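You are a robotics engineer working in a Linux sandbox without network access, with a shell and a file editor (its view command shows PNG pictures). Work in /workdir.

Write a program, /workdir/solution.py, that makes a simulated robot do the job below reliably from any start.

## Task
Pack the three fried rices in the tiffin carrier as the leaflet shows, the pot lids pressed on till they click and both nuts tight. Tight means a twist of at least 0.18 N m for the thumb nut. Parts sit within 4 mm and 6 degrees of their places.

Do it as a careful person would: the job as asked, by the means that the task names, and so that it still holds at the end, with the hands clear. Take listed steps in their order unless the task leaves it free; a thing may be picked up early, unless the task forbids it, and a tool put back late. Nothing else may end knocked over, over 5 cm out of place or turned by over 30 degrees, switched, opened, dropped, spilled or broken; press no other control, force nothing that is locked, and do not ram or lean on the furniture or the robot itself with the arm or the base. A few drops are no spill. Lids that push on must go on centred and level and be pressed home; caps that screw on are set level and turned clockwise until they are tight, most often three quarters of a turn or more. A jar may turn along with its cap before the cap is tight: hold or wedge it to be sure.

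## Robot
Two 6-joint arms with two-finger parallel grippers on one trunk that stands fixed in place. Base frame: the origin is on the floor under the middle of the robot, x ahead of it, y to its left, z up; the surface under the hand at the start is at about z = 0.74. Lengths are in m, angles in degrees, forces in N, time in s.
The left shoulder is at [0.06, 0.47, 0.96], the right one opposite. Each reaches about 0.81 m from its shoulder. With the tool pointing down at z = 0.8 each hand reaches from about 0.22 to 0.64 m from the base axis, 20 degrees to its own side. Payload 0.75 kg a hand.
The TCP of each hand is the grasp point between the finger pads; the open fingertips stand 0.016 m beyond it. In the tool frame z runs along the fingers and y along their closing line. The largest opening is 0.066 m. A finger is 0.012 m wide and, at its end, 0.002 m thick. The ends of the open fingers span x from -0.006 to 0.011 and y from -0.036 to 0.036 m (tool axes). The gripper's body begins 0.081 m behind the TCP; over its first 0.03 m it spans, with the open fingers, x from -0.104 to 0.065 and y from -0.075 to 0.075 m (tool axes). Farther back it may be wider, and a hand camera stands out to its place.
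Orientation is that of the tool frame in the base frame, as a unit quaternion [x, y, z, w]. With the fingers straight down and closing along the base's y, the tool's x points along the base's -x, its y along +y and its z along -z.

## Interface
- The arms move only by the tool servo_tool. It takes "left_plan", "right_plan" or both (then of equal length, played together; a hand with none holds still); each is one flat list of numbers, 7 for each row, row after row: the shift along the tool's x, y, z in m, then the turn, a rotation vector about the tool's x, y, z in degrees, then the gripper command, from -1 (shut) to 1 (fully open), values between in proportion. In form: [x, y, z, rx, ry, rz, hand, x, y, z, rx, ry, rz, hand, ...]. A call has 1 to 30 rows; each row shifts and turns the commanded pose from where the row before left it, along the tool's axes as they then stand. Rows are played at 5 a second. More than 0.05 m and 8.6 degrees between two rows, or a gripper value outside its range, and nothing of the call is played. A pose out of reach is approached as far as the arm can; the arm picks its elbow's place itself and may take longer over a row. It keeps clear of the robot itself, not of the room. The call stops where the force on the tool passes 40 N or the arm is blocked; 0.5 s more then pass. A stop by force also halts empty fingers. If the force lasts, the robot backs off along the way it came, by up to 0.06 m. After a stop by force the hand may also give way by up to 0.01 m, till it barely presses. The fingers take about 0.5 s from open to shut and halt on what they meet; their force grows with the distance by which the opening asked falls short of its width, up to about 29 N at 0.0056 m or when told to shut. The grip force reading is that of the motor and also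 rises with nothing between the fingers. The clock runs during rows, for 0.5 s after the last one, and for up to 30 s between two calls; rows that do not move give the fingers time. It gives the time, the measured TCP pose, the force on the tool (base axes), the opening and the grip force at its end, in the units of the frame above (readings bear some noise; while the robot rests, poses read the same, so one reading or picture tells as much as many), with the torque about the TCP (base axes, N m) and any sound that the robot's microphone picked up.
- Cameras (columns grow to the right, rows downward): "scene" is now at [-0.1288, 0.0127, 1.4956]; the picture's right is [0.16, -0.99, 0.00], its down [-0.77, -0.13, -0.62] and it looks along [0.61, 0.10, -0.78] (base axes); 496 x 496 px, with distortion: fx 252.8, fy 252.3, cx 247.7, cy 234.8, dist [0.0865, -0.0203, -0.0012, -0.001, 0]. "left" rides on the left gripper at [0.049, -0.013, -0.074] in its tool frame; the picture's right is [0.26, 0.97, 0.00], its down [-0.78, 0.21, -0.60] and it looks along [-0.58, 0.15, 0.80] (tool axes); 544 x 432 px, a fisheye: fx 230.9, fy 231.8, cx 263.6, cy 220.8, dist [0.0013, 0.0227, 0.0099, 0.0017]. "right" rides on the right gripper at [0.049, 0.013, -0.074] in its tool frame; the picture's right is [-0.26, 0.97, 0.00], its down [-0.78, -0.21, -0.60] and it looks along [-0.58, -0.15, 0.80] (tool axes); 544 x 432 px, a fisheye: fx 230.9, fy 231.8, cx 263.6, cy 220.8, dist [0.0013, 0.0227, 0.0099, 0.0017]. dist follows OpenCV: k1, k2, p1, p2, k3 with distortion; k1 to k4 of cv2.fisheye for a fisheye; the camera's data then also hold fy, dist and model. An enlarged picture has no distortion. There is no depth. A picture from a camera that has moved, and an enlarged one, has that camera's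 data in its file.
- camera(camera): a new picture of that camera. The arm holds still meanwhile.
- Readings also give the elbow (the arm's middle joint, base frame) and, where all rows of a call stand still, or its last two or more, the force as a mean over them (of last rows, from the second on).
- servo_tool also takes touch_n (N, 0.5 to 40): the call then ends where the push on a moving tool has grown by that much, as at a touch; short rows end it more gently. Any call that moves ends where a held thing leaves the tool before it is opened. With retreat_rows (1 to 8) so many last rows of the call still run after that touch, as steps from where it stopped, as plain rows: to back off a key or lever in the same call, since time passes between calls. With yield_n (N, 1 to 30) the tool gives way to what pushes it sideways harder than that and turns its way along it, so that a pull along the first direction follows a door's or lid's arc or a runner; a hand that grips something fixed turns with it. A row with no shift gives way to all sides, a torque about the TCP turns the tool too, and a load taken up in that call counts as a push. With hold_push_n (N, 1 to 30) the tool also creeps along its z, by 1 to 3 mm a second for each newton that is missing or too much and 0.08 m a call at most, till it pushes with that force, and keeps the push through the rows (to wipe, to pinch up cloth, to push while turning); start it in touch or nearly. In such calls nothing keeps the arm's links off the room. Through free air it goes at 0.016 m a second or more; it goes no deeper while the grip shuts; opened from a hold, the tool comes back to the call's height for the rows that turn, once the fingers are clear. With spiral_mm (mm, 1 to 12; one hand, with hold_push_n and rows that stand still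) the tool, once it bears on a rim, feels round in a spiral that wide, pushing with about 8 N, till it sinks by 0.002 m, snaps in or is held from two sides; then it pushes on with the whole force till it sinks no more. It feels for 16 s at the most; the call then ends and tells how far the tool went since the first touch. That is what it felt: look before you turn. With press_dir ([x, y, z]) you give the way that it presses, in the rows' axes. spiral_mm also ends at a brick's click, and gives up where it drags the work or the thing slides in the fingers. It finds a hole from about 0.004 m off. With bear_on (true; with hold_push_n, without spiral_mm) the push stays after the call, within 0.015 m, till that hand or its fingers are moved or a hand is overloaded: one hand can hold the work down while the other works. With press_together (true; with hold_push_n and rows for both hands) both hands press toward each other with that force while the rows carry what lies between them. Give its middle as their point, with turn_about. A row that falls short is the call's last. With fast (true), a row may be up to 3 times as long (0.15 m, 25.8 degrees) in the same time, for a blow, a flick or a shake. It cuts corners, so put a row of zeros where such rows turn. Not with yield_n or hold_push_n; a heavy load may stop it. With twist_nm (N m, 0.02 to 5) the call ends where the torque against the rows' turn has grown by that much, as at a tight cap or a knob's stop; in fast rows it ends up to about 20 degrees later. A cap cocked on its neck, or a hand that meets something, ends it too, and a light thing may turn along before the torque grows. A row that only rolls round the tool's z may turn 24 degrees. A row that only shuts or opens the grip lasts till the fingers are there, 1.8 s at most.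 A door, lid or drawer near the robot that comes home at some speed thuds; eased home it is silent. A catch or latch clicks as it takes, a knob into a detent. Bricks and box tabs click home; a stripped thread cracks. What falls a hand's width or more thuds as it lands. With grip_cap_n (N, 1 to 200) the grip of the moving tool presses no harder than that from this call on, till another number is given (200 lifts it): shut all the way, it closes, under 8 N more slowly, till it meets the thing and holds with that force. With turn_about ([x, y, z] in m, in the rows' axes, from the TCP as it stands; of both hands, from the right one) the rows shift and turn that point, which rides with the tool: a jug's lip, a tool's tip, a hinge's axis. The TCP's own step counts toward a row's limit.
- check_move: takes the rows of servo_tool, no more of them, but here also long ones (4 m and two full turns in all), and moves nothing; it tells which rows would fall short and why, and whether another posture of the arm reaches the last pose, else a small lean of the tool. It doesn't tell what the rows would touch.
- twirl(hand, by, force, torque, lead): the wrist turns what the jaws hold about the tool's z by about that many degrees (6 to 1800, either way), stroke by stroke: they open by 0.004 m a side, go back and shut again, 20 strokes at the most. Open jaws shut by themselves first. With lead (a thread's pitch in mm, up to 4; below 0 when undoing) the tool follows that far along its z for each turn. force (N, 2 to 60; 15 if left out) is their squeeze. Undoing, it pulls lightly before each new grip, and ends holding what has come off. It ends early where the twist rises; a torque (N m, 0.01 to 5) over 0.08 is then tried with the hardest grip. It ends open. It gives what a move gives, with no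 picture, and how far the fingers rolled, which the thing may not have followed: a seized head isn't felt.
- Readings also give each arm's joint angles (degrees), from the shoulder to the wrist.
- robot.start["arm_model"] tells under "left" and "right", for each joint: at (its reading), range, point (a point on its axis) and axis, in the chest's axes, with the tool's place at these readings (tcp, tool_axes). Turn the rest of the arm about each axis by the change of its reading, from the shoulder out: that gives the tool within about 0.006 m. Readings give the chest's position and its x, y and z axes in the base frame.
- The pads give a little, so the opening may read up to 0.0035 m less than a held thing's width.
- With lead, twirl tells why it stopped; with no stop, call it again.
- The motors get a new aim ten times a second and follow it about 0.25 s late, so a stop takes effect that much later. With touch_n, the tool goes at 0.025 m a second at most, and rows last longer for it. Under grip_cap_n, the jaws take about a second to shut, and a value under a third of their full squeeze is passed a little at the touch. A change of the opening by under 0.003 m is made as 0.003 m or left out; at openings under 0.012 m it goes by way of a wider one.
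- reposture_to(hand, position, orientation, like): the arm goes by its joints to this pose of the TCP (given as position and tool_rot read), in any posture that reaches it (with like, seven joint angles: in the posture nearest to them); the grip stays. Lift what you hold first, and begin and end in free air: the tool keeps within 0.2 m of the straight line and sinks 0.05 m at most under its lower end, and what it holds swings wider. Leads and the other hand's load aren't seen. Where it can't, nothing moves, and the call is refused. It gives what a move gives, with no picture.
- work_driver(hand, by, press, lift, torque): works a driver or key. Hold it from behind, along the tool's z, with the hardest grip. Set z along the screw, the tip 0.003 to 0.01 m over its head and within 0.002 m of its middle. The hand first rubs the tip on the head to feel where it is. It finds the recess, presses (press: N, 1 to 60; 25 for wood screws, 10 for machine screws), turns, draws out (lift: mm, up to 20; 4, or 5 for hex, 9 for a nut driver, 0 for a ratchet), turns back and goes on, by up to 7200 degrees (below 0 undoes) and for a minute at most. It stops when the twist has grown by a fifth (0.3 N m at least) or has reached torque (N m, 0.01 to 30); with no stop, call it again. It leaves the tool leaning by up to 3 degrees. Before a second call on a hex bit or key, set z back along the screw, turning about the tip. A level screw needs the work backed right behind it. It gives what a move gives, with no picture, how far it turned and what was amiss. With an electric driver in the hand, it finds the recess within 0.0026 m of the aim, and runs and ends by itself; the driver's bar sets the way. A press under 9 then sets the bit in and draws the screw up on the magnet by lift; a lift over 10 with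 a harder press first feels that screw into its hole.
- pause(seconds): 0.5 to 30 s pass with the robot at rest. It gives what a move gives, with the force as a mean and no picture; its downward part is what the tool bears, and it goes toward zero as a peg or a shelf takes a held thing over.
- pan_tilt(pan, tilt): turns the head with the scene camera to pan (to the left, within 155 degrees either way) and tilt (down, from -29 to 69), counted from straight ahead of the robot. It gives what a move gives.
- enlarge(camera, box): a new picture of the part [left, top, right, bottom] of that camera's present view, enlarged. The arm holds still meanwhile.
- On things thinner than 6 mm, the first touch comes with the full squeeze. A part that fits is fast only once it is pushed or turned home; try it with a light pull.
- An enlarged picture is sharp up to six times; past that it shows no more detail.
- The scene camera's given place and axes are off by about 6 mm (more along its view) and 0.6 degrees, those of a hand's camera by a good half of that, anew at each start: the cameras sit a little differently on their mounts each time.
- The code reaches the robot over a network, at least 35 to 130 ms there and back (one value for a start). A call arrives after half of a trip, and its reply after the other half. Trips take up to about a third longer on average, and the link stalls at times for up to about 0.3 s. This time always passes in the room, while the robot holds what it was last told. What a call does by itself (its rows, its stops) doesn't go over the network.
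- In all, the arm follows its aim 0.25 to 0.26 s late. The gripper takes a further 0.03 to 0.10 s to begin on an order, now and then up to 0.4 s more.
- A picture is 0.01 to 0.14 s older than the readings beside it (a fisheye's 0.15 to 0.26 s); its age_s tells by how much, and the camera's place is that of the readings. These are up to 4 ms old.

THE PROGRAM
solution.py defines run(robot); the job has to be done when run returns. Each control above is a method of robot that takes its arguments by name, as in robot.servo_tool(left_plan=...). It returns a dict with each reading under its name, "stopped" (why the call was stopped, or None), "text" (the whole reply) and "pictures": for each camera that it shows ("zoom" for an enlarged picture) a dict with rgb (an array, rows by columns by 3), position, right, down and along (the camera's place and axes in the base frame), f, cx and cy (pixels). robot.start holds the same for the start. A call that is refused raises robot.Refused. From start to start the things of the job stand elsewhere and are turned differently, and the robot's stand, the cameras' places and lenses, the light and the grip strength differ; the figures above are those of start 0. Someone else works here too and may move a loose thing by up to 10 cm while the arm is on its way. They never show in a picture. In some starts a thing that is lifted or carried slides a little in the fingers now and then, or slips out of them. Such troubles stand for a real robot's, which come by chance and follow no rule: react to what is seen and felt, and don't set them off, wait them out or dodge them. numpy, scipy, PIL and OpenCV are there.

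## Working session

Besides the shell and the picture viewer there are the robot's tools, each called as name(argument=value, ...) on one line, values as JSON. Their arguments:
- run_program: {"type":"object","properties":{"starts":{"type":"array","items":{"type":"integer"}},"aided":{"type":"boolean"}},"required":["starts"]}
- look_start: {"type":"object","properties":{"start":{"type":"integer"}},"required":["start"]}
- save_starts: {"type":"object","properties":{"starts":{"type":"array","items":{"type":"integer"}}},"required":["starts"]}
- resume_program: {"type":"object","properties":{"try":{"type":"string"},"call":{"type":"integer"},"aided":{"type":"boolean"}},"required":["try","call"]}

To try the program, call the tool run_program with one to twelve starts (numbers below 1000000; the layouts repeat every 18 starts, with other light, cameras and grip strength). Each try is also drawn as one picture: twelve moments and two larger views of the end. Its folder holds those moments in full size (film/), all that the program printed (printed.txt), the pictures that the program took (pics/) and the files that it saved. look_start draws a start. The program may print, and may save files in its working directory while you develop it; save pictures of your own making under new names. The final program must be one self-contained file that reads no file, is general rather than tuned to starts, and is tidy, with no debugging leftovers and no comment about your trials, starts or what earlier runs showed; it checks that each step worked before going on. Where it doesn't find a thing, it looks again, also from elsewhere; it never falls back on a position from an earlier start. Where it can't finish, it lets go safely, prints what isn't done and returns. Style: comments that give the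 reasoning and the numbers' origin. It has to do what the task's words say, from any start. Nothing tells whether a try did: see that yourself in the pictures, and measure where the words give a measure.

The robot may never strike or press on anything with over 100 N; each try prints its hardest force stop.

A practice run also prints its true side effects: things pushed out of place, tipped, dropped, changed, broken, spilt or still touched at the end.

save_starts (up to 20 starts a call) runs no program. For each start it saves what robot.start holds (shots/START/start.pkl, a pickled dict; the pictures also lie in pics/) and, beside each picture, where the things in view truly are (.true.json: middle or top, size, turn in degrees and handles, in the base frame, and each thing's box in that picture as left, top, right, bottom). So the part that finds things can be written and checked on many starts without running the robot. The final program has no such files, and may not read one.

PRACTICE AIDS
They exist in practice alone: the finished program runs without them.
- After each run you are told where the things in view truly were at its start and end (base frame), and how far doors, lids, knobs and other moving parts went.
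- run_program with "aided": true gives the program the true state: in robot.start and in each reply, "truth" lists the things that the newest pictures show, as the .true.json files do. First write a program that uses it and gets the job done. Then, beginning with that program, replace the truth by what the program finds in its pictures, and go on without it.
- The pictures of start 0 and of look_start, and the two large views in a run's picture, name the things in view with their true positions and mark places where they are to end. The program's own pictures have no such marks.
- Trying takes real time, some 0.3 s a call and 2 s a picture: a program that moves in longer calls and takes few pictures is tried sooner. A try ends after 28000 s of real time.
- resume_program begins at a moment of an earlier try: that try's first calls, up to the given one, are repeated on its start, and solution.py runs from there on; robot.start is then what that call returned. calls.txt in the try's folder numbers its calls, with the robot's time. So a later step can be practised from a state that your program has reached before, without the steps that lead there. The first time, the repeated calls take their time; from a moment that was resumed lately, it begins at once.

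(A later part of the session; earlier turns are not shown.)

```bash
cd /workdir; cat src/00_head.py src/10_geometry.py src/20_shapes.py src/25_parts.py
```

```text
from collections import namedtuple
from functools import lru_cache, partial
from itertools import product

import cv2
import numpy as np
from scipy.spatial import ConvexHull
from scipy.spatial.transform import Rotation

PIXEL_ORIGIN = 0.5
# ---------------------------------------------------------------- geometry
MM = 0.001
UP = np.array([0.0, 0.0, 1.0])
rad, deg, norm = np.radians, np.degrees, np.linalg.norm


def rot_x(a):
    c, s = np.cos(a), np.sin(a)
    return np.array([[1, 0, 0], [0, c, -s], [0, s, c]])


def rot_y(a):
    c, s = np.cos(a), np.sin(a)
    return np.array([[c, 0, s], [0, 1, 0], [-s, 0, c]])


def rot_z(a):
    c, s = np.cos(a), np.sin(a)
    return np.array([[c, -s, 0], [s, c, 0], [0, 0, 1]])


def rot(vector):
    """Rotation matrix of a rotation vector."""
    return cv2.Rodrigues(np.array(vector, float))[0]


def rotvec(R):
    return Rotation.from_matrix(R).as_rotvec()


def pose(p=(0, 0, 0), R=None):
    T = np.eye(4)
    T[:3, 3] = p
    if R is not None:
        T[:3, :3] = R
    return T


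def at(x, y, z):
    """A pose without a turn, from mm."""
    return pose(np.array([x, y, z]) * MM)


def inv(T):
    return pose(-T[:3, :3].T @ T[:3, 3], T[:3, :3].T)


def apply(T, points):
    return np.asarray(points, float) @ T[:3, :3].T + T[:3, 3]


def shifted(T, shift):
    return pose(T[:3, 3] + shift, T[:3, :3])


def twisted(T, twist, centre=None):
    """T moved by a twist (shift, rotation vector about centre), in base axes."""
    centre = T[:3, 3] if centre is None else centre
    R = rot(twist[3:])
    return pose(centre + twist[:3] + R @ (T[:3, 3] - centre), R @ T[:3, :3])


def twist_to(A, B):
    """The twist about A's origin that takes pose A to pose B."""
    return np.r_[B[:3, 3] - A[:3, 3], rotvec(B[:3, :3] @ A[:3, :3].T)]


def unit(v):
    v = np.asarray(v, float)
    return v / np.maximum(norm(v, axis=-1, keepdims=True), 1e-12)


def cross(a, b):
    """np.cross without its overhead."""
    return np.stack([a[..., 1] * b[..., 2] - a[..., 2] * b[..., 1],
                     a[..., 2] * b[..., 0] - a[..., 0] * b[..., 2],
                     a[..., 0] * b[..., 1] - a[..., 1] * b[..., 0]], -1)


def yaw_of(T):
    return np.arctan2(T[1, 0] - T[0, 1], T[0, 0] + T[1, 1])


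def tilt_of(T):
    return np.arccos(np.clip(T[2, 2], -1, 1))


def wrap(a, period=2 * np.pi):
    return (a + period / 2) % period - period / 2


def heading(a):
    return np.array([np.cos(a), np.sin(a), 0.0])


def raised(T, height):
    return shifted(T, UP * height)


def blend(A, B, step, turn=rad(6)):
    """Poses on the straight way from A to B, without A, at most step and turn apart."""
    twist = twist_to(A, B)
    n = int(max(norm(twist[:3]) / step, norm(twist[3:]) / turn)) + 1
    return [twisted(A, twist * k / n) for k in range(1, n + 1)]
# ---------------------------------------------------------------- shapes
class Shape:
    """A rigid thing as a few primitives in its own frame. They are given in mm and kept in m.

    It knows its edges (to find it in pictures), what it hides from a camera,
    and the distance to its solid (to keep the hands clear of it).
    """

    def __init__(self, step=1.0):
        self.step = step * MM
        self.points, self.tangents, self.cloud = np.zeros((3, 0, 3))
        self.cones, self.tubes, self.boxes, self.hulls = [], [], [], []

    def _edge(self, points, tangents):
        self.points = np.vstack([self.points, points * MM])
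        self.tangents = np.vstack([self.tangents, unit(tangents)])

    def _solid(self, points):
        self.cloud = np.vstack([self.cloud, np.array(points) * MM])
        self.low, self.high = self.cloud.min(0), self.cloud.max(0)
        self.middle, self.radius = (self.low + self.high) / 2, norm(self.high - self.low) / 2

    def line(self, *corners):
        for a, b in zip(np.array(corners, float), np.array(corners[1:], float)):
            n = max(2, int(norm(b - a) * MM / self.step))
            self._edge(a + np.outer((np.arange(n) + 0.5) / n, b - a), np.tile(b - a, (n, 1)))

    def circle(self, r, z, at=(0, 0), arc=(0, 2 * np.pi)):
        span = arc[1] - arc[0]
        n = max(int(r * MM * span / self.step), int(span * 5), 2)
        a = arc[0] + span * (np.arange(n) + 0.5) / n
        c, s = np.cos(a), np.sin(a)
        self._edge(np.c_[at[0] + r * c, at[1] + r * s, np.full(n, z)], np.c_[-s, c, 0 * a])

    def outline(self, circles, z):
        """A belt round circles (x, y, r), which are listed anticlockwise."""
        normals = []
        for (x0, y0, r0), (x1, y1, r1) in zip(circles, circles[1:] + circles[:1]):
            normals.append(np.arctan2(y1 - y0, x1 - x0) - np.arccos((r0 - r1) / np.hypot(x1 - x0, y1 - y0)))
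            self.line([x0, y0, z] + r0 * heading(normals[-1]), [x1, y1, z] + r1 * heading(normals[-1]))
        for (x, y, r), a, b in zip(circles, np.roll(normals, 1), normals):
            self.circle(r, z, (x, y), (a, a + (b - a) % (2 * np.pi)))

    def sides(self, r0, z0, r1, z1, at=(0, 0)):
        """The two outlines of an upright cone; they move with the viewpoint."""
        self.cones.append((r0 * MM, z0 * MM, r1 * MM, z1 * MM, np.array(at) * MM))

    def tube(self, r, z0, z1, at=(0, 0), bore=0.0):
        self.tubes.append((r * MM, z0 * MM, z1 * MM, np.array(at) * MM, bore * MM))
        turns = np.linspace(0, 2 * np.pi, 4 * int(r / 5 + 1), endpoint=False)
        levels = np.linspace(z0, z1, 2 + int((z1 - z0) / max(10, r)))
        self._solid([[*at, z] + r * heading(a) for a in turns for z in levels])

    def cylinder(self, r, z0, z1, at=(0, 0)):
        self.circle(r, z0, at)
        self.circle(r, z1, at)
        self.sides(r, z0, r, z1, at)
        self.tube(r, z0, z1, at)

    def box(self, xs, ys, zs):
        low, high = np.sort([xs, ys, zs]).T
        self.boxes.append((low * MM, high * MM))
        grid = np.array(list(product(*(np.linspace(a, b, min(2 + int((b - a) / 12), 14)) for a, b in zip(low, high)))))
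        self._solid(grid[((grid == low) | (grid == high)).sum(1) >= 2])

    def hull(self, corners):
        self.hulls.append(np.unique(ConvexHull(np.array(corners) * MM).equations.round(6), axis=0))
        self._solid(corners)

    def edges(self, eye):
        """Edge points and their tangents as seen from eye (own frame)."""
        P, D = [self.points], [self.tangents]
        for r0, z0, r1, z1, at in self.cones:
            v = eye[:2] - at
            r_eye = r0 + (r1 - r0) * (eye[2] - z0) / (z1 - z0)
            if norm(v) <= abs(r_eye) * 1.02:
                continue
            n = max(3, int(abs(z1 - z0) / self.step))
            for sign in (-1, 1):
                u = heading(np.arctan2(v[1], v[0]) + sign * np.arccos(r_eye / norm(v)))
                a, b = np.r_[at, z0] + r0 * u, np.r_[at, z1] + r1 * u
                P.append(a + np.outer((np.arange(n) + 0.5) / n, b - a))
                D.append(np.tile(unit(b - a), (n, 1)))
        return np.vstack(P), np.vstack(D)

    def hides(self, points, eye, slack):
        """Which sight lines from points to eye (own frame) pass through the solid,
        made smaller by slack so that a thing does not hide its own edges."""
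        d = eye - points
        d[np.abs(d) < 1e-9] = 1e-9
        hidden = np.zeros(len(points), bool)

        def slab(low, high, p, d):
            t0, t1 = (low - p) / d, (high - p) / d
            return np.maximum(np.minimum(t0, t1).max(1), 0), np.minimum(np.maximum(t0, t1).min(1), 1)

        t0, t1 = slab(self.low + min(slack, 0), self.high - min(slack, 0), points, d)
        near = np.flatnonzero(t0 < t1)
        if not len(near):
            return hidden
        p, d = points[near], d[near]
        hit = np.zeros(len(near), bool)
        for low, high in self.boxes:
            t0, t1 = slab(low + slack, high - slack, p, d)
            hit |= t0 < t1
        a = (d[:, :2] ** 2).sum(1)
        for r, z0, z1, at, bore in self.tubes:
            t0, t1 = slab(z0 + slack, z1 - slack, p[:, 2:], d[:, 2:])
            o = p[:, :2] - at
            closest = np.clip(-(o * d[:, :2]).sum(1) / a, t0, t1)
            r_at = [norm(o + t[:, None] * d[:, :2], axis=1) for t in (closest, t0, t1)]
            hit |= (t0 < t1) & (r_at[0] < r - slack) & (np.maximum(r_at[1], r_at[2]) > bore + slack)
        for planes in self.hulls:
            rate = d @ planes[:, :3].T
            t = -(p @ planes[:, :3].T + planes[:, 3] + slack) / np.where(rate == 0, 1e-12, rate)
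            hit |= np.where(rate < 0, t, 0).max(1).clip(0) < np.where(rate >= 0, t, 1).min(1).clip(max=1)
        hidden[near] = hit
        return hidden

    def distance(self, p):
        """Signed distance from points (own frame) to the solid."""
        best = np.full(len(p), np.inf)

        def outside(gaps):
            return norm(np.maximum(gaps, 0), axis=1) + np.minimum(gaps.max(1), 0)

        for low, high in self.boxes:
            best = np.minimum(best, outside(np.maximum(low - p, p - high)))
        for r, z0, z1, at, bore in self.tubes:
            rho = np.hypot(p[:, 0] - at[0], p[:, 1] - at[1])
            side = np.maximum(rho - r, bore - rho) if bore else rho - r
            best = np.minimum(best, outside(np.c_[side, np.maximum(z0 - p[:, 2], p[:, 2] - z1)]))
        for planes in self.hulls:
            best = np.minimum(best, (p @ planes[:, :3].T + planes[:, 3]).max(1))
        return best
# ---------------------------------------------------------------- the parts
# All sizes are in mm, measured from close-up pictures. A part's origin is the middle of its underside.
ROD = 76        # the rods, and the holes for them, lie this far from the carrier's axis
BOTH = (-1, 1)


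def make_tier():
    s = Shape()
    s.circle(60, 49.5)
    s.circle(57.1, 49.5)
    s.circle(60, 4.3)
    s.sides(60, 4.3, 60, 48)
    s.tube(60, 4.3, 49.5, bore=57.1)
    s.tube(59, 4.3, 26)                                 # the rice
    s.tube(55.5, 0, 4.3)                                # the foot
    s.circle(21.4, 28)                                  # the well for the pot
    s.circle(19, 28)
    for k in BOTH:                                      # the lugs
        s.line([-12, k * 62, 43], [-12, k * 84, 43])
        s.line([12, k * 62, 43], [12, k * 84, 43])
        s.line([-8, k * 89, 43], [8, k * 89, 43])
        s.circle(5.5, 43, (0, k * ROD))
        s.box((-12, 12), (k * 59, k * 89), (40, 43))
    return s


def make_pot():
    s = Shape()
    s.cylinder(18, 1.5, 34)
    s.circle(16.5, 34)
    s.tube(16.5, 0, 1.5)
    return s


def make_cap():
    s = Shape()
    s.cylinder(20.6, 0, 9.6)
    return s


def make_lid():
    s = Shape()
    s.cylinder(60, 5.5, 8.8)
    s.tube(55.5, 0, 5.5)
    s.tube(35, 8.8, 11.5)
    s.cylinder(10.3, 13.6, 29.6)                        # the knob
    return s


def make_frame():
    s = Shape()
    s.circle(60.3, 7.1)
    s.circle(56.4, 7.1)
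    s.outline([(0, 0, 66.3), (0, -ROD, 15.2), (90.8, -41.5, 4), (90.8, 41.5, 4), (0, ROD, 15.2)], 3.7)
    s.tube(66, 0, 3.7)
    for k in BOTH:
        at = (0, k * ROD)
        s.tube(15, 0, 3.7, at)
        s.cylinder(5, 4, 171, at)
        s.sides(2.9, 172, 2.9, 186, at)                 # the threaded tip
        s.circle(1.9, 188, at)
        s.tube(2.9, 171, 187.5, at)
        s.line([82 + k * 9, -39, 70], [82 + k * 9, 39, 70])
        s.line([77, k * 43, 70], [87, k * 43, 70])
    s.line([73, -39, 4], [73, 39, 4])                   # the cutlery holder
    s.box((73, 91), (-43, 43), (0, 70))
    s.circle(4.2, 70, (82, 30))
    s.circle(4.2, 70, (82, 8))
    s.line([79.4, -32.6, 70], [84.6, -32.6, 70], [84.6, -19.4, 70], [79.4, -19.4, 70], [79.4, -32.6, 70])
    return s


def make_handle():
    s = Shape()
    s.outline([(0, -78, 11), (0, 78, 11)], 3.8)
    s.box((-11, 11), (-84, 84), (0, 3.8))
    for k in BOTH:
        s.circle(3.2, 3.8, (0, k * ROD))
        s.line([-7, k * 42.4, 4], [-7, k * 42.4, 41], [7, k * 42.4, 41], [7, k * 42.4, 4])
        s.box((-7, 7), (k * 40, k * 42.4), (3.8, 41))
    s.box((-7.5, 7.5), (-40, 40), (29.5, 44.5))         # the grip
    return s


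def make_nut():
    s = Shape(0.6)
    s.cylinder(13, 5.5, 14)
    s.circle(3.1, 14)
    s.cylinder(6.8, 0, 5.5)
    return s


def make_stick():
    s = Shape()
    s.sides(1.5, 0, 2.8, 30)
    s.sides(2.8, 30, 3.5, 180)
    s.circle(1.5, 0)
    s.circle(3.5, 168)                                  # the brass end
    s.circle(3.5, 180)
    s.tube(1.5, 0, 20)
    s.tube(2.4, 20, 90)
    s.tube(3, 90, 180)
    return s


def make_paddle():
    s = Shape()
    blade = np.array([[0, 17 * np.sin(a), 128 - 23 * np.cos(a)] for a in np.linspace(0.37, 2 * np.pi - 0.37, 20)])
    faces = [blade + [2 * k, 0, 0] for k in BOTH]
    for face, k in zip(faces, BOTH):
        s.line([2 * k, 6, 0], *face, [2 * k, -6, 0])
    s.box((-2, 2), (-6, 6), (0, 149))
    s.hull(np.vstack(faces))
    return s


def make_board():
    """The board with its cutlery rack. The origin is the middle of its top."""
    s = Shape(3)
    s.line([-170, -410, 0], [170, -410, 0], [170, 410, 0], [-170, 410, 0], [-170, -410, 0])
    s.line([-170, -410, -8], [-170, 410, -8])
    s.box((-170, 170), (-410, 410), (-9, 0))
    corners = [(118, -375), (152, -375), (152, -235), (118, -235), (118, -375)]
    for z in (0, 45):
        s.line(*[[x, y, z] for x, y in corners])
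    for x, y in corners[:4]:
        s.line([x, y, 0], [x, y, 45])
    s.box((118, 152), (-375, -235), (0, 45))
    return s


SHAPES = {"tier": make_tier(), "pot": make_pot(), "cap": make_cap(), "lid": make_lid(), "frame": make_frame(),
          "handle": make_handle(), "nut": make_nut(), "stick": make_stick(), "paddle": make_paddle(),
          "board": make_board()}

CUTLERY, SMALL = ("stick", "paddle"), ("pot", "cap", "nut")

TIPS = np.array([3.5, 0, 16]) * MM      # the middle of the fingertips in the tool frame


@lru_cache(None)
def fingers(opening):
    """The fingers and their rail in the tool frame, at an opening in mm. They are
    wedges, whose inner faces part by 6 degrees each behind the tips."""
    s = Shape(0.5)
    for k in BOTH:
        def finger(*corners):
            return [[x, k * (opening / 2 + y), z] for x, y, z in corners]
        s.line(*finger((7.7, 0, 16), (-0.6, -0.1, 15.6)))
        s.line(*finger((-1.7, 0.06, 14), (-23.1, 6.08, -45)))
        s.line(*finger((8.7, 2.03, 16), (15.8, 18.05, -20)))
        s.line(*finger((1.6, 2.08, -4), (-13.3, 6.22, -45)))
        s.line(*finger((2.9, 2.15, -4), (8.3, 5.06, -32)))
        s.hull(finger((8, 0, 16), (-1, 0, 16), (8.7, 2, 16), (-1, 2, 16), (18, 5.6, -38), (19, 26, -38),
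                      (-26, 7.5, -56), (-20, 26, -56), (18, 7.5, -56)))
        s.hull(finger(*[(x, y, z) for x, z in ((18, -38), (27, -45), (27, -53), (20, -60), (20, -81), (-26, -81), (-26, -56))
                        for y in ((16 - z) * 0.105, 27)]))
    s.box((-30, 26), (-75, 75), (-95, -81))
    return s


def make_body():
    """The rest of the hand in the tool frame."""
    s = Shape()
    s.box((-30, 30), (-75, 75), (-95, -81))             # the rail
    s.box((-45, 30), (-32, 32), (-215, -95))            # motor and wrist
    s.box((-110, -45), (-22, 22), (-140, -88))          # a mount on the far side
    s.box((30, 66), (-26, 26), (-105, -72))             # the hand camera
    return s


BODY = make_body()


class Thing:
    """A shape at a pose in the base frame."""

    def __init__(self, kind, T, shape=None, colour=None):
        self.kind, self.T, self.colour = kind, T, colour
        self.shape = shape or SHAPES[kind]
        self.level = True       # known to stand flat, so that only its place and turn are in doubt

    def __repr__(self):
        return f"{self.colour} {self.kind}" if self.colour else self.kind

    @property
    def p(self):
        return self.T[:3, 3]

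    @property
    def middle(self):
        return apply(self.T, self.shape.middle)

    @property
    def cloud(self):
        return apply(self.T, self.shape.cloud)
```

```bash
cd /workdir; cat src/30_vision.py src/40_finding.py
```

```text
# ---------------------------------------------------------------- pictures
# Changes are taken relative to the brightness, so that an edge's strength does not
# depend on the light. Colour counts more than brightness, which shadows change too.
TONE = np.array([[0.33, 1.1, 0.45], [0.34, -1.1, 0.45], [0.33, 0, -0.9]], np.float32)
EDGE = 0.03     # relative change per pixel that counts as half an edge


class View:
    """A picture with its camera. T is the camera's pose: right, down, along, place."""

    def __init__(self, picture, T=None):
        self.rgb = np.asarray(picture["rgb"])
        self.height, self.width = self.rgb.shape[:2]
        self.f = np.array([picture["f"], picture.get("fy", picture["f"])])
        self.centre = np.array([picture["cx"], picture["cy"]]) - PIXEL_ORIGIN
        self.model, self.dist = picture.get("model"), picture.get("dist")
        axes = np.column_stack([picture[k] for k in ("right", "down", "along")])
        self.T = pose(picture["position"], Rotation.from_matrix(axes).as_matrix()) if T is None else T
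        self.smooth = cv2.GaussianBlur(self.rgb.astype(np.float32), (0, 0), 0.8) + 14
        self.screens = []       # things that block this view alone
        self._maps = {}

    def project(self, points):
        c = (points - self.T[:3, 3]) @ self.T[:3, :3]
        if self.model == "fisheye":
            rho = np.maximum(np.hypot(c[..., 0], c[..., 1]), 1e-9)
            a = np.arctan2(rho, c[..., 2])
            k, b = self.dist, np.minimum(a, 1.5) ** 2
            xy = c[..., :2] * (a * (1 + b * (k[0] + b * (k[1] + b * (k[2] + b * k[3])))) / rho)[..., None]
        else:
            xy = c[..., :2] / np.maximum(c[..., 2:], 1e-4)
            if self.dist is not None:
                k1, k2, p1, p2, _ = self.dist
                x, y = xy[..., 0], xy[..., 1]
                b = np.minimum(x * x + y * y, 3.0)
                g = 1 + b * (k1 + b * k2)
                xy = np.stack([x * g + 2 * p1 * x * y + p2 * (b + 2 * x * x),
                               y * g + 2 * p2 * x * y + p1 * (b + 2 * y * y)], -1)
        return xy * self.f + self.centre

    def shows(self, uv, margin=3):
        ok = ((uv >= margin) & (uv <= np.array([self.width, self.height]) - 1 - margin)).all(-1)
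        if self.model == "fisheye":     # the lens draws a circle of 272 px radius
            ok &= norm(uv - self.centre, axis=-1) < 266 - margin
        return ok

    def edge_maps(self, reach):
        """Edge strength (0..255) for 8 directions of the normal, spread over an odd reach of pixels."""
        if not self._maps:
            along = across = total = np.float32(0)
            for weights in TONE.T:
                tone = cv2.transform(cv2.log(self.smooth), weights[None])
                gx, gy = (cv2.Sobel(tone, -1, *d, scale=1 / 8) for d in ((1, 0), (0, 1)))
                along, across, total = along + gx * gx - gy * gy, across + 2 * gx * gy, total + gx * gx + gy * gy
            along, across, total = (cv2.GaussianBlur(m, (0, 0), 1.0) for m in (along, across, total + EDGE ** 2))
            shares = (cv2.addWeighted(along, np.cos(a), across, np.sin(a), 0) / total for a in np.arange(8) * np.pi / 4)
            self._maps[1] = np.array([cv2.convertScaleAbs(share.clip(0) ** 2, alpha=255) for share in shares])
        if reach not in self._maps:
            square = np.ones((reach, reach), np.uint8)
            self._maps[reach] = np.array([cv2.blur(cv2.dilate(m, square), square.shape) for m in self._maps[1]])
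        return self._maps[reach]


def edge_way(normals):
    """Which of the edge maps belongs to each normal."""
    return np.rint(np.arctan2(normals[:, 1], normals[:, 0]) * 8 / np.pi).astype(int) % 8


def sample(image, uv):
    """Bilinear samples of an image at pixel places of shape (n, m, 2)."""
    return cv2.remap(image, uv.astype(np.float32), None, cv2.INTER_LINEAR, borderMode=cv2.BORDER_REPLICATE)


class Freedom:
    """Things and views that may move together about centre, with covariance cov
    (shift in m, turn in rad, base axes)."""

    def __init__(self, members, centre, cov):
        self.members, self.centre = list(members), np.array(centre, float)
        values, vectors = np.linalg.eigh(np.diag(np.square(cov)) if np.ndim(cov) == 1 else cov)
        keep = values > 1e-14
        self.root = vectors[:, keep] * np.sqrt(values[keep])
        self.cov = self.root @ self.root.T


def spread(shift, turn):
    """Standard deviations for a Freedom from mm and degrees (one value or three)."""
    return np.r_[np.broadcast_to(shift, 3) * 1e-3, rad(np.broadcast_to(turn, 3))]


class Fit:
    """Moves things and cameras till the things' edges lie on the pictures' edges.

    The unknowns x are the Freedoms' twists in units of their standard deviations.
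    """

    def __init__(self, views, things, freedoms, blockers=(), gap=4.0):
        self.views, self.things, self.freedoms, self.gap = views, list(things), freedoms, gap
        self.blockers = [b for b in blockers if b not in self.things]
        self.start = {m: m.T for f in freedoms for m in f.members}
        self.cuts = np.cumsum([0] + [f.root.shape[1] for f in freedoms])
        self.x = np.zeros(self.cuts[-1])
        self.support, self.seen, self.score, self.near = {}, {}, 0.0, 0.0

    def move_to(self, x):
        self.x = x
        for member, T in self.start.items():
            for i, f in reversed(list(enumerate(self.freedoms))):
                if member in f.members:
                    T = twisted(T, f.root @ x[self.cuts[i]:self.cuts[i + 1]], f.centre)
            member.T = T

    def share(self, things):
        """The support of some things taken together."""
        return sum(self.support[t] * self.seen[t] for t in things) / max(sum(self.seen[t] for t in things), 1)

    def pick(self, gap, margin=3):
        """Choose edge points that each view can see, about gap pixels apart."""
        self.picked = []
        for view in self.views:
            eye, parts = view.T[:3, 3], []
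            for k, thing in enumerate(self.things):
                if not any((thing in f.members) != (view in f.members) for f in self.freedoms) and self.freedoms:
                    continue
                P, D = thing.shape.edges(apply(inv(thing.T), eye))
                W = apply(thing.T, P)
                uv = view.project(W)
                run = norm(view.project(W + D @ thing.T[:3, :3].T * thing.shape.step) - uv, axis=1)
                ok = view.shows(uv, margin)
                total = np.cumsum(np.minimum(run / gap, 1) * ok)
                keep = np.flatnonzero(np.diff(np.floor(total), prepend=0) > 0)
                parts.append((np.full(len(keep), k), P[keep], D[keep], W[keep]))
            if not parts:
                continue
            owner, P, D, W = (np.concatenate(a) for a in zip(*parts))
            free = np.ones(len(W), bool)
            for thing in self.things + self.blockers + view.screens:
                back = inv(thing.T)
                slack = 0.0003 if thing in self.things else -0.001
                free &= ~thing.shape.hides(apply(back, W), apply(back, eye), slack)
            if free.any():
                self.picked.append((view, owner[free], P[free], D[free]))

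    def linearise(self):
        """For each view: pixels, normals, and how the pixels move with x."""
        poses = np.array([t.T for t in self.things])
        for view, owner, P, D in self.picked:
            R = poses[owner, :3, :3]
            W = np.einsum("nij,nj->ni", R, P) + poses[owner, :3, 3]
            uv = view.project(W)
            G = np.stack([(view.project(W + e) - uv) / 1e-5 for e in np.eye(3) * 1e-5], -1)
            along = unit(np.einsum("nij,nj->ni", G, np.einsum("nij,nj->ni", R, D)))
            J = np.zeros((len(W), 2, len(self.x)))
            for i, f in enumerate(self.freedoms):
                sign = np.array([t in f.members for t in self.things], float)[owner] - (view in f.members)
                if sign.any():
                    full = np.concatenate([G, cross((W - f.centre)[:, None], G)], -1)
                    J[:, :, self.cuts[i]:self.cuts[i + 1]] = full @ f.root * sign[:, None, None]
            yield view, owner, uv, np.c_[-along[:, 1], along[:, 0]], J

    def search(self, tries=1500, points=350):
        """Coarse stage: random poses drawn from the prior, scored on spread edge
        maps, then drawn again closer and closer round the best ones."""
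        self.pick(self.gap, margin=-20)
        data = list(self.linearise())
        if not data:
            return self
        rng = np.random.default_rng(0)
        skip = max(1, sum(len(d[2]) for d in data) // points)
        data = [(v, uv[::skip], edge_way(n[::skip]), J[::skip]) for v, _, uv, n, J in data]
        J = np.concatenate([d[3] for d in data]).reshape(-1, len(self.x))
        power, modes = np.linalg.eigh(J.T @ J * 2 / len(J))
        pixels = np.sqrt(np.maximum(power, 1e-9))     # mean pixel travel per sigma of each mode
        count = 255 * len(J) / 2
        best, radius = np.zeros((1, len(self.x))), pixels.max()
        while True:
            reach = int(np.clip(radius / 2.5, 1, 9)) | 1
            steps = rng.standard_normal((tries, len(self.x))) * np.minimum(radius / pixels, 1.2) @ modes.T
            X = best[np.arange(tries) % len(best)] + steps
            X[:len(best)] = best
            score = -0.004 * ((X + self.x) ** 2).sum(1)
            for view, uv, way, J in data:
                at = (X.astype(np.float32) @ J.reshape(-1, len(self.x)).T.astype(np.float32)
                      + (uv.ravel() + 0.5).astype(np.float32)).astype(np.int32)
                u, v = at[:, 0::2].clip(0, view.width - 1), at[:, 1::2].clip(0, view.height - 1)
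                score += view.edge_maps(reach).ravel()[(way * view.height + v) * view.width + u].sum(1) / count
            best = X[np.argsort(-score)[:max(4, int(min(radius, 10) * 4))]]
            if radius < 1.0:
                break
            radius *= 0.5
            tries = max(400, tries * 2 // 3)
        self.move_to(self.x + best[0])
        return self

    def refine(self, widths=(3.0, 1.5, 0.8)):
        """Fine stage: pull each point onto an edge along its normal, by weights
        that narrow from round to round (widths in pixels)."""
        information = np.eye(len(self.x))
        for turn, width in enumerate(widths):
            if turn in (0, len(widths) - 1):
                self.pick(self.gap)
            data = list(self.linearise())
            if not data:
                self.support = {t: 0.0 for t in self.things}
                self.seen = {t: 0 for t in self.things}
                return self
            found = [edge_peaks(view, uv, n, int(2.5 * width) + 3) for view, _, uv, n, _ in data]
            place, strength = (np.concatenate(a) for a in zip(*found))
            A = np.concatenate([np.einsum("ni,nij->nj", n, J) for _, _, _, n, J in data])
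            owner = np.concatenate([d[1] for d in data])
            # Neighbouring points err alike, so a thing's points count as 40 at most.
            share = np.minimum(1, 40 / np.bincount(owner).clip(1))[owner] ** 0.75
            dx = np.zeros(len(self.x))
            for w in (width, width * 0.8, width * 0.6, width * 0.6):
                w = max(w, 0.6)
                like = strength * np.exp(-0.5 * ((place - (A @ dx)[:, None]) / w) ** 2)
                total = like.sum(1)
                weight = total / (total + 0.15) * share / 0.5 ** 2
                target = (like * place).sum(1) / (total + 1e-9)
                information = np.eye(len(self.x)) + A.T @ (A * weight[:, None])
                dx = np.linalg.solve(information, A.T @ (weight * target) - self.x)
            self.move_to(self.x + dx)
        miss = place - (A @ dx)[:, None]
        self.hit = (strength * np.exp(-0.5 * miss ** 2)).max(1)
        self.near = (strength * np.exp(-0.5 * (miss / 2.5) ** 2)).max(1).mean()
        self.normals = np.concatenate([d[3] for d in data])
        self.seen = {t: int((owner == k).sum()) for k, t in enumerate(self.things)}
        self.support = {t: self.hit[owner == k].sum() / max(self.seen[t], 1) for k, t in enumerate(self.things)}
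        self.score = self.hit.mean()
        self.cov = np.linalg.inv(information)
        for i, f in enumerate(self.freedoms):
            part = slice(self.cuts[i], self.cuts[i + 1])
            f.cov = f.root @ self.cov[part, part] @ f.root.T
        return self


def edge_peaks(view, uv, normals, reach):
    """The three strongest edges within reach pixels along each normal:
    their offsets and strengths (0..1)."""
    steps = np.arange(-reach - 2, reach + 3)
    line = uv[:, None] + normals[:, None] * steps[:, None]
    side = 1.5 * np.c_[normals[:, 1], -normals[:, 0]][:, None]
    left, middle, right = (sample(view.smooth, line + s * side) for s in (-1, 0, 1))
    profile = (left + middle + right) / 3
    level = profile[:, :-4] + profile[:, 4:]
    rise = profile[:, 2:] - profile[:, :-2]
    a, b, c, skew = (np.sqrt((((d / level) @ TONE) ** 2).sum(2)) for d in
                     (rise[:, :-2], rise[:, 1:-1], rise[:, 2:], (right - left)[:, 2:-2]))
    # skew is large where an edge crosses at an angle.
    strength = ((b > a) & (b >= c)) * b * b / (b * b + 1.3 * skew ** 2 + EDGE ** 2)
    place = steps[2:-2] + 0.5 * (a - c) / np.minimum(a - 2 * b + c, -1e-9)
    top = np.argsort(-strength, 1)[:, :3]
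    return np.take_along_axis(place, top, 1).clip(-reach, reach), np.take_along_axis(strength, top, 1)
# ---------------------------------------------------------------- finding things in a picture
BOARD_TOP = 0.749                   # the task's 0.74 and the board's 9 mm. The cameras are fitted to this level.
BOARD_HALF = np.array([170, 410]) * MM
SURE = 0.42                         # share of its edges that a thing must show. A wrong guess gets up to 0.35.
# Colours as log(red / green) and log(green / blue), less those of the board. Each runs between
# two ends, as the light changes; brass goes pale where it shines.
TINTS = {"red": [(0.27, -0.1), (0.6, 0.03)], "yellow": [(0.02, 0.5), (0.06, 0.95)], "green": [(-0.48, 0.08), (-0.3, 0.35)],
         "cap": [(-0.25, -0.32), (-0.17, -0.2)], "lid": [(-0.23, -0.25), (-0.15, -0.12)], "nut": [(-0.3, 0.02), (0.03, 0.75)]}
PAINT = {"tier": (60, 25), "pot": (18, 17), "cap": (12, 5), "lid": (40, 7), "nut": (8, 10)}   # a ring (r, z) that shows it
# The tilts (degrees) of a thing that hangs over the board's edge and bears on the table, 9 mm lower.
OVERHANG = {"nut": 16, "cap": 23, "pot": 20, "tier": 9}
# The tilts at which a thing can lie anywhere: a nut on rim and collar, on its rim, or on its head.
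LYING = {"nut": (48, 90, 180), "stick": (90,), "paddle": (90,)}


def all_round(values, normals):
    """The mean of values over an outline's points, but poorer where one direction has no
    share in it. A straight edge thus does not pass for a small round thing seen edge-on."""
    weights = (normals @ np.transpose([heading(a)[:2] for a in rad([0, 45, 90, 135])])) ** 4 + 0.02
    return (values.mean(-1) + (values @ weights / weights.sum(0)).min(-1)) / 2


def in_sight(eye, points, things):
    """Which points no thing hides from eye."""
    free = np.ones(len(points), bool)
    for thing in things:
        back = inv(thing.T)
        free[free] = ~thing.shape.hides(apply(back, points[free]), apply(back, eye), -2 * MM)
    return free


def tint(view, points):
    logs = np.log(sample(view.smooth, view.project(points)[None])[0])
    return np.median(logs[:, :2] - logs[:, 1:], 0)


class Finder:
    """Looks for things all over the board and the table round it, in one view."""

    def __init__(self, view, board_pose, wide=None):
        """The board's own tint is taken from the view, or from a wide one of the same camera."""
        self.view, self.board_pose, wide = view, board_pose, wide or view
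        wood = apply(board_pose, [[x, y, 0] for x, y in product(*np.linspace(-0.9, 0.9, 25) * BOARD_HALF[:, None])])
        wood = wood[wide.shows(wide.project(wood))]
        self.wood = tint(wide, wood) if len(wood) else np.zeros(2)

    def likeness(self, thing):
        """How well the thing's colour fits, from 0.4 to 1."""
        if thing.kind not in PAINT:
            return 1.0
        r, z = PAINT[thing.kind]
        ring = np.array([r * heading(a) + z * UP for a in np.linspace(0, 2 * np.pi, 40)]) * MM
        shown = ~thing.shape.hides(ring, apply(inv(thing.T), self.view.T[:3, 3]), 0.3 * MM)
        seen = tint(self.view, apply(thing.T, ring[shown] if shown.any() else ring)) - self.wood
        off = norm(np.linspace(*TINTS[thing.colour or thing.kind], 9) - seen, axis=1).min()
        return np.clip(1.3 - 3 * off, 0.4, 1)

    def sweep(self, thing, R, z, places):
        """Edge scores of a thing turned by R, with its origin at level z and its middle over each
        of places (board axes). Its outline is worked out once for each patch of 0.12 m."""
        view, scores = self.view, np.zeros(len(places))
        origins = apply(self.board_pose, np.c_[places - (R @ thing.shape.middle)[:2], np.full(len(places), z)])
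        patches = np.floor(places / 0.12) @ [1, 100] + np.where(view.shows(view.project(origins)), 0, np.nan)
        for patch in np.unique(patches[np.isfinite(patches)]):
            here = origins[patches == patch]
            thing.T = pose(here.mean(0), self.board_pose[:3, :3] @ R)
            fit, pixel = Fit([view], [thing], []), norm(thing.p - view.T[:3, 3]) / view.f[0]
            fit.pick(max(3, thing.shape.radius / pixel / 5), margin=-200)
            for (_, _, P, _), (_, _, _, normals, _) in zip(fit.picked, fit.linearise()):
                uv = view.project(apply(thing.T, P) + (here - thing.p)[:, None]).round().astype(int)
                maps = view.edge_maps(int(np.clip(min(thing.shape.radius / 4.5, 6 * MM) / pixel, 3, 9)) | 1)
                found = maps[edge_way(normals), uv[..., 1].clip(0, view.height - 1), uv[..., 0].clip(0, view.width - 1)]
                scores[patches == patch] = all_round(found * view.shows(uv) / 255, normals)
        return scores, origins

    def rests(self, thing, others):
        """The ways in which a thing can rest: its turn, its origin's level, and at which places."""
        kind, step = thing.kind, np.clip(thing.shape.radius / 5, 3 * MM, 5 * MM)
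        places = np.array(list(product(*(np.arange(-h, h, step) for h in BOARD_HALF + 0.11))))
        places = places[in_sight(self.view.T[:3, 3], apply(self.board_pose, np.c_[places, np.full(len(places), 8 * MM)]), others)]
        beyond, size, table = (np.abs(places) - BOARD_HALF).max(1), thing.shape.high[0], -9 * MM

        def rest(R, floor, allowed):
            return R, floor - (thing.shape.cloud @ R[2]).min(), places[allowed]

        upright = [rot_z(a) for a in rad(np.arange(0, {"frame": 360, "handle": 180}.get(kind, 1), 12))]
        lying = [rot_z(a) @ rot_y(rad(tilt)) for tilt in LYING.get(kind, ())
                 for a in rad(np.arange(0, 360 if tilt < 180 else 1, 6 if kind in CUTLERY else 30))]
        for R in upright * (kind not in CUTLERY) + lying:
            yield rest(R, 0, beyond < 5 * MM)
            yield rest(R, table, beyond > (0.85 if R[2, 2] == 1 else 0.2) * size)
        for axis, sign in product((0, 1), BOTH) if kind in OVERHANG else ():
            over, R = sign * places[:, axis] - BOARD_HALF[axis], rot(cross(UP, sign * np.eye(3)[axis]) * rad(OVERHANG[kind]))
            yield rest(R, table, (over > -6 * MM) & (over < size) & (beyond < size))

    def settle(self, thing, others, shift, turn):
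        """Fit a thing from where it is thought to be. Returns how sure that is, from 0 to 1."""
        for share in (1, 0.3):
            floor, tilt = thing.cloud[:, 2].min(), 0 if thing.level else 3
            freedom = Freedom([thing], thing.middle, share * spread((shift, shift, 0), (tilt, tilt, turn)))
            fit = Fit([self.view], [thing], [freedom], others, gap=3).search(600).refine()
            thing.T = raised(thing.T, floor - thing.cloud[:, 2].min())
        twin = any(t.kind in ("cap", "nut", "stick") and norm(t.middle - thing.middle) < 18 * MM for t in others)
        return 0 if twin or fit.seen[thing] < 12 else all_round(fit.hit, fit.normals) * self.likeness(thing)

    def find(self, thing, others, rests):
        """Put the thing where it fits best among the others. Returns how sure that is."""
        guesses = []
        for R, z, places in rests:
            scores, origins = self.sweep(thing, R, z, places)
            for _ in range(min(6, len(scores))):
                k = scores.argmax()
                thing.T = pose(origins[k], self.board_pose[:3, :3] @ R)
                guesses.append((scores[k] * self.likeness(thing), thing.T, 3 if len(places) > 1 else 0.5))
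                scores = np.where(norm(origins - origins[k], axis=1) < 0.015, -1, scores)
        results = [(0, thing.T)]
        for _, T, shift in sorted(guesses, key=lambda g: -g[0])[:10]:
            thing.T, thing.level = T, tilt_of(T) < rad(1)
            results.append((self.settle(thing, others, shift, 8) - 0.02 * (not thing.level), thing.T))
        sure, thing.T = max(results, key=lambda r: r[0])
        thing.level = tilt_of(thing.T) < rad(1)
        if thing.kind == "tier" and sure > 0:       # so far only its round body has counted
            body, turns = thing.T, []
            for yaw in rad(np.arange(0, 180, 5)):
                thing.T = body @ pose(R=rot_z(yaw))
                turns.append((Fit([self.view], [thing], [], others, gap=2).refine((1.5,)).near, thing.T))
            thing.T = max(turns, key=lambda t: t[0])[1]
            sure = self.settle(thing, others, 1.5, 3)
        return sure


def find_board(view):
    """The board's pose. The camera's height and tilt are corrected on its outline."""
    board, finder = Thing("board", pose()), Finder(view, pose([0.45, 0.05, BOARD_TOP]))
    places, guesses = np.array(list(product(np.arange(-0.15, 0.15, 0.005), repeat=2))), []
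    for R in [rot_z(a) for a in rad(np.arange(-12, 12.1, 1))]:
        scores, origins = finder.sweep(board, R, 0, places)
        guesses.append((scores.max(), pose(origins[scores.argmax()], R)))
    board.T = max(guesses, key=lambda g: g[0])[1]
    freedoms = [Freedom([board], board.p, spread((8, 8, 0), (0, 0, 1))), Freedom([view], view.T[:3, 3], spread(5, 0.4))]
    return board if Fit([view], [board], freedoms).search().refine().score > SURE else None
```

```bash
cd /workdir; cat src/50_arm.py
```

```text
# ---------------------------------------------------------------- the arms
# Lengths and ranges follow robot.start["arm_model"]. The ranges are cut back so that
# neither the elbow nor the wrist comes near its straight position.
UPPER_ARM, FOREARM, HAND = np.array([0.06, 0, 0.3]), 0.3, 0.1997
RANGE = rad([[-170, -95, 33, -160, 18, -165], [170, 62, 168, 160, 118, 165]])
FRICTION = rad([0.13, 1.05, 0.35, 0.07, 0.18, 0.07])    # how far a moving joint trails its aim
STIFFNESS = np.array([43, 265, 227, 78, 37, 10.0])      # N m per rad, as on arms of this type
# How far the true hand may lie from its readings (standard deviations):
PASSING = spread(1.5, 0.35)     # the part that is new once the arm has moved
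ERRORS = np.r_[rad([1.5, 1.5, 2, 3, 2, 2.5]),           # joint offsets
               rad([0.2, 0.3, 0.5, 1.0, 1.0, 0.1]),     # sag per N m of gravity
               rad(np.full(12, 0.3)),                   # once a turn, as from an eccentric gear
               spread((9, 9, 6), 0.4),                  # the shoulder's seat, with the map's own error
               spread(1.5, 0.3),                        # the hand's seat
               PASSING]


class Trouble(Exception):
    """A step went otherwise than planned, so the scene has to be looked at anew."""

    def __init__(self, text, unseen=None):
        super().__init__(text)
        self.unseen = unseen    # the thing that was not where it was thought to be


class Arm:
    """One arm. q holds its joint readings, T the best estimate of the true tool pose.

    A Kalman filter learns the difference from the hand camera's pictures.
    """

    def __init__(self, robot, name):
        self.robot, self.name = robot, name
        self.shoulder = np.array([0.06, 0.47 if name == "left" else -0.47, 0.96])
        self.errors, self.cov = np.zeros(len(ERRORS)), np.diag(ERRORS ** 2)
        self.friction, self.calibrated = FRICTION.copy(), False
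        self.opening = 66.0                 # as asked, in mm
        self.held = None                    # the thing in the hand
        self.grip = self.anchor = None      # its pose in the tool frame: as last seen, and as taken
        self.snaps = 0                      # how many snaps were heard during this arm's moves
        self.read(robot.start)
        self.aim, self.q_seen = self.fk(self.q), self.q

    def links(self, q):
        """The tool's pose, and a point on each joint's axis with that axis."""
        upper = rot_z(q[0]) @ rot_y(q[1])
        fore = upper @ rot_y(q[2])
        rolled = fore @ rot_z(q[3])
        R = rolled @ rot_y(q[4]) @ rot_z(q[5])
        elbow = self.shoulder + upper @ UPPER_ARM
        wrist = elbow + fore[:, 2] * FOREARM
        return (pose(wrist + R[:, 2] * HAND, R), np.array([self.shoulder, self.shoulder, elbow, wrist, wrist, wrist]),
                np.array([UP, upper[:, 1], upper[:, 1], fore[:, 2], rolled[:, 1], R[:, 2]]))

    def fk(self, q):
        return self.links(q)[0]

    def jacobian(self, q):
        T, points, axes = self.links(q)
        return np.vstack([cross(axes, T[:3, 3] - points).T, axes.T])

    def ik(self, T):
        """Joint angles with the elbow up. Out of reach, the elbow comes out straight."""
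        w = T[:3, 3] - T[:3, 2] * HAND - self.shoulder
        upper, d = norm(UPPER_ARM), norm(w)
        azimuth, drop = np.arctan2(w[1], w[0]), np.arctan2(np.hypot(w[0], w[1]), w[2])
        a, b = (np.arccos(min(1, (u * u + d * d - v * v) / (2 * u * d))) for u, v in ((upper, FOREARM), (FOREARM, upper)))
        shoulder = drop - a - np.arctan2(UPPER_ARM[0], UPPER_ARM[2])
        M = (rot_z(azimuth) @ rot_y(drop + b)).T @ T[:3, :3]
        return np.array([azimuth, shoulder, drop + b - shoulder, np.arctan2(M[1, 2], M[0, 2]),
                         np.arctan2(np.hypot(M[0, 2], M[1, 2]), M[2, 2]), np.arctan2(M[2, 1], -M[2, 0])])

    def strain(self, T, slack=0):
        """How awkward a pose is for the arm: 0 is easy, inf is out of range by over slack degrees."""
        q = self.ik(T)
        room = np.minimum(q - RANGE[0], RANGE[1] - q)
        return np.inf if room.min() < -rad(slack) else (np.maximum(1 - room / rad(25), 0) ** 2).sum() + 0.1 * q[5] ** 2

    # ---- from readings to true poses
    def effects(self, q):
        """How the errors act: on the joints, and as a further twist of the tool."""
        T, points, axes = self.links(q)
        p, R = T[:3, 3], T[:3, :3]
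        # Guessed masses (kg) of upper arm, forearm, hand and load; the filter scales them.
        masses = [(0.8, 1, 0.4 * points[1] + 0.6 * points[2]), (0.75, 2, 0.55 * points[2] + 0.45 * points[3]),
                  (0.9, 5, 0.6 * points[3] + 0.4 * p), (0.25 * (self.held is not None and self.held.kind == "tier"), 5, p)]
        gravity = sum(9.8 * m * (np.arange(6) <= last) * cross(at - points, axes)[:, 2] for m, last, at in masses)
        on_joints = np.hstack([np.diag(v) for v in (np.ones(6), gravity, np.sin(q), np.cos(q))])
        at_shoulder = np.eye(6)
        at_shoulder[:3, 3:] = cross(np.eye(3), p - self.shoulder).T
        return on_joints, np.hstack([at_shoulder, np.kron(np.eye(2), R), np.eye(6)])

    def true_pose(self, q):
        on_joints, on_tool = self.effects(q)
        return twisted(self.fk(q + on_joints @ self.errors[:24]), on_tool @ self.errors[24:])

    def reading_for(self, T):
        q = self.ik(T @ inv(self.T) @ self.fk(self.q))
        for _ in range(3):
            q = self.ik(self.fk(q) @ inv(self.true_pose(q)) @ T)
        return q

    def doubt(self):
        """Covariance of the tool's pose now. Call it once before each learn()."""
        keep = np.ones(len(ERRORS))
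        keep[-6:] = 0.95 * np.exp(-norm(self.q - self.q_seen) / rad(60))
        self.errors = self.errors * keep
        self.cov = self.cov * np.outer(keep, keep) + np.diag((1 - keep ** 2) * ERRORS ** 2)
        self.q_seen = self.q
        self.place(self.q)
        on_joints, on_tool = self.effects(self.q)
        self.H = np.hstack([self.jacobian(self.q + on_joints @ self.errors[:24]) @ on_joints, on_tool])
        return self.H @ self.cov @ self.H.T

    def learn(self, T, cov):
        """Take in a fit that began from doubt() and ended at pose T with covariance cov."""
        before = self.H @ self.cov @ self.H.T
        gain = self.cov @ self.H.T @ np.linalg.inv(before)
        for _ in range(2):
            self.errors = self.errors + gain @ twist_to(self.true_pose(self.q), T)
        self.cov = self.cov - gain @ (before - cov) @ gain.T
        self.place(self.q)

    def forget(self, share):
        """Drop a share of what was learnt, in case a wrong fit has crept in."""
        self.errors = (1 - share) * self.errors
        self.cov = (1 - share) * self.cov + share * np.diag(ERRORS ** 2)
        self.place(self.q)

    def place(self, q):
        self.q, self.T = q, self.true_pose(q)
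        if self.held:
            self.held.T = self.T @ self.grip

    def read(self, reply):
        self.reply, self.width = reply, reply[self.name + "_width"] / MM
        self.snaps += any(sound in str(reply.get("heard")) for sound in ("snap", "click"))
        self.place(self.ik(pose(reply[self.name + "_position"], Rotation.from_quat(reply[self.name + "_tool_rot"]).as_matrix())))

    # ---- moving
    def send(self, aims):
        """Play a list of joint aims. Returns why the robot stopped early, or None."""
        rows, ends = [], []
        for q in aims:
            for T in blend(ends[-1] if ends else self.aim, self.fk(q), 0.049, rad(8.4)):
                step = inv(ends[-1] if ends else self.aim) @ T
                rows.append([*step[:3, 3], *deg(rotvec(step[:3, :3])), self.opening / 33 - 1])
                ends.append(T)
        for k in range(0, len(rows), 30):
            self.read(self.robot.servo_tool(**{self.name + "_plan": np.ravel(rows[k:k + 30]).tolist()}))
            self.aim = ends[k:k + 30][-1]
            if self.reply["stopped"] or "out of reach" in self.reply["text"]:
                self.aim = self.fk(self.q)
                return self.reply["stopped"] or "out of reach"
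        return None

    def follow(self, path, **options):
        """Take the true tool along a list of poses."""
        return self.drive([self.reading_for(T) for T in path], **options)

    def drive(self, readings, free=True, force=(0, 0, 0)):
        """Take the joints through a list of readings, pushing with force (N) on the way.

        Each joint's aim runs ahead by what its friction eats, and returns to the
        middle at the end. After a move through free air the remaining miss corrects
        both that lead and the remembered aim.
        """
        qs = np.array([self.q, *readings])
        way, aims = np.zeros(6), []
        for before, q in zip(qs, qs[1:]):
            way = np.where(np.abs(q - before) > rad(0.02), np.sign(q - before), way)
            lead = way * self.friction + self.jacobian(q)[:3].T @ force / STIFFNESS
            aims += [q + lead] if aims else [before + lead, q + lead]
        stopped = self.send(aims + aims[-1:] + [qs[-1]])
        if stopped and free:
            raise Trouble(f"the {self.name} arm: {stopped}")
        if free:
            miss = self.q - qs[-1]
            chance = np.clip(miss, -rad(0.35), rad(0.35))       # so much may be mere stick and slip
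            self.aim = self.fk(self.q - 0.65 * chance)
            self.friction = np.clip(self.friction - 0.4 * way * chance * FRICTION / FRICTION.max(), 0.6 * FRICTION, 1.4 * FRICTION)
        return stopped

    def line(self, T, step=0.012, **options):
        return self.follow(blend(self.T, T, step), **options)

    def miss(self, T, points=(TIPS,), height=0.3):
        """The largest miss of some points (tool frame); that in height counts less."""
        return norm((apply(self.T, points) - apply(T, points)) * [1, 1, height], axis=1).max()

    def settle(self, T, tolerance=0.9 * MM, points=(TIPS,), step=0.012, height=0.3):
        """Go straight to T and correct by the readings till it is met."""
        for _ in range(4):
            if self.miss(T, points, height) < tolerance:
                break
            self.line(T, step)
            tolerance *= 1.15

    def nudge(self, shift, free=True):
        """Shift what an upright hand holds by some millimetres, more finely than line can.

        Near the shoulder's level the shoulder joint moves it straight up and down, and two wrist
        joints with little friction move it sideways. The other joints stay stuck as they are."""
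        goal = self.held.p + shift
        for _ in range(3 if free else 1):
            rest, q = goal - self.held.p, self.q.copy()
            T, points, axes = self.links(q)
            ways = cross(axes, apply(T, self.grip[:3, 3]) - points)
            if abs(rest[2]) > 1.2 * MM:
                q[[1, 3, 4]] += np.linalg.solve(ways[[1, 3, 4]].T, rest)
            elif norm(rest[:2]) > 0.2 * MM:
                q[[3, 4]] += np.linalg.solve(ways[[3, 4], :2].T, rest[:2])
            else:
                break
            self.drive(np.linspace(self.q, q, 4)[1:], free)

    def roll(self, angle, opening, step=22.5, **options):
        """Set the fingers, then turn the last joint alone, so that the hand stays where it is.
        A positive angle (degrees) is clockwise from above. Returns why it stopped early, or None."""
        n, hand, self.opening = int(np.ceil(abs(angle) / step)), [opening / 33 - 1], opening
        rows = ([0] * 6 + hand) * 2 + ([0] * 5 + [angle / n] + hand) * n
        self.read(self.robot.servo_tool(**{self.name + "_plan": rows}, **options))
        self.aim = self.fk(self.q) if self.reply["stopped"] else self.aim @ pose(R=rot_z(rad(angle)))
        return self.reply["stopped"]

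    @property
    def twist(self):
        """The torque (N m) with which the work resists a clockwise turn."""
        return self.reply[self.name + "_wrist_torque"][2]

    def set_fingers(self, opening):
        """Open or shut (mm) where the hand is."""
        self.opening = opening
        self.send([self.ik(self.aim)] * 2)
```

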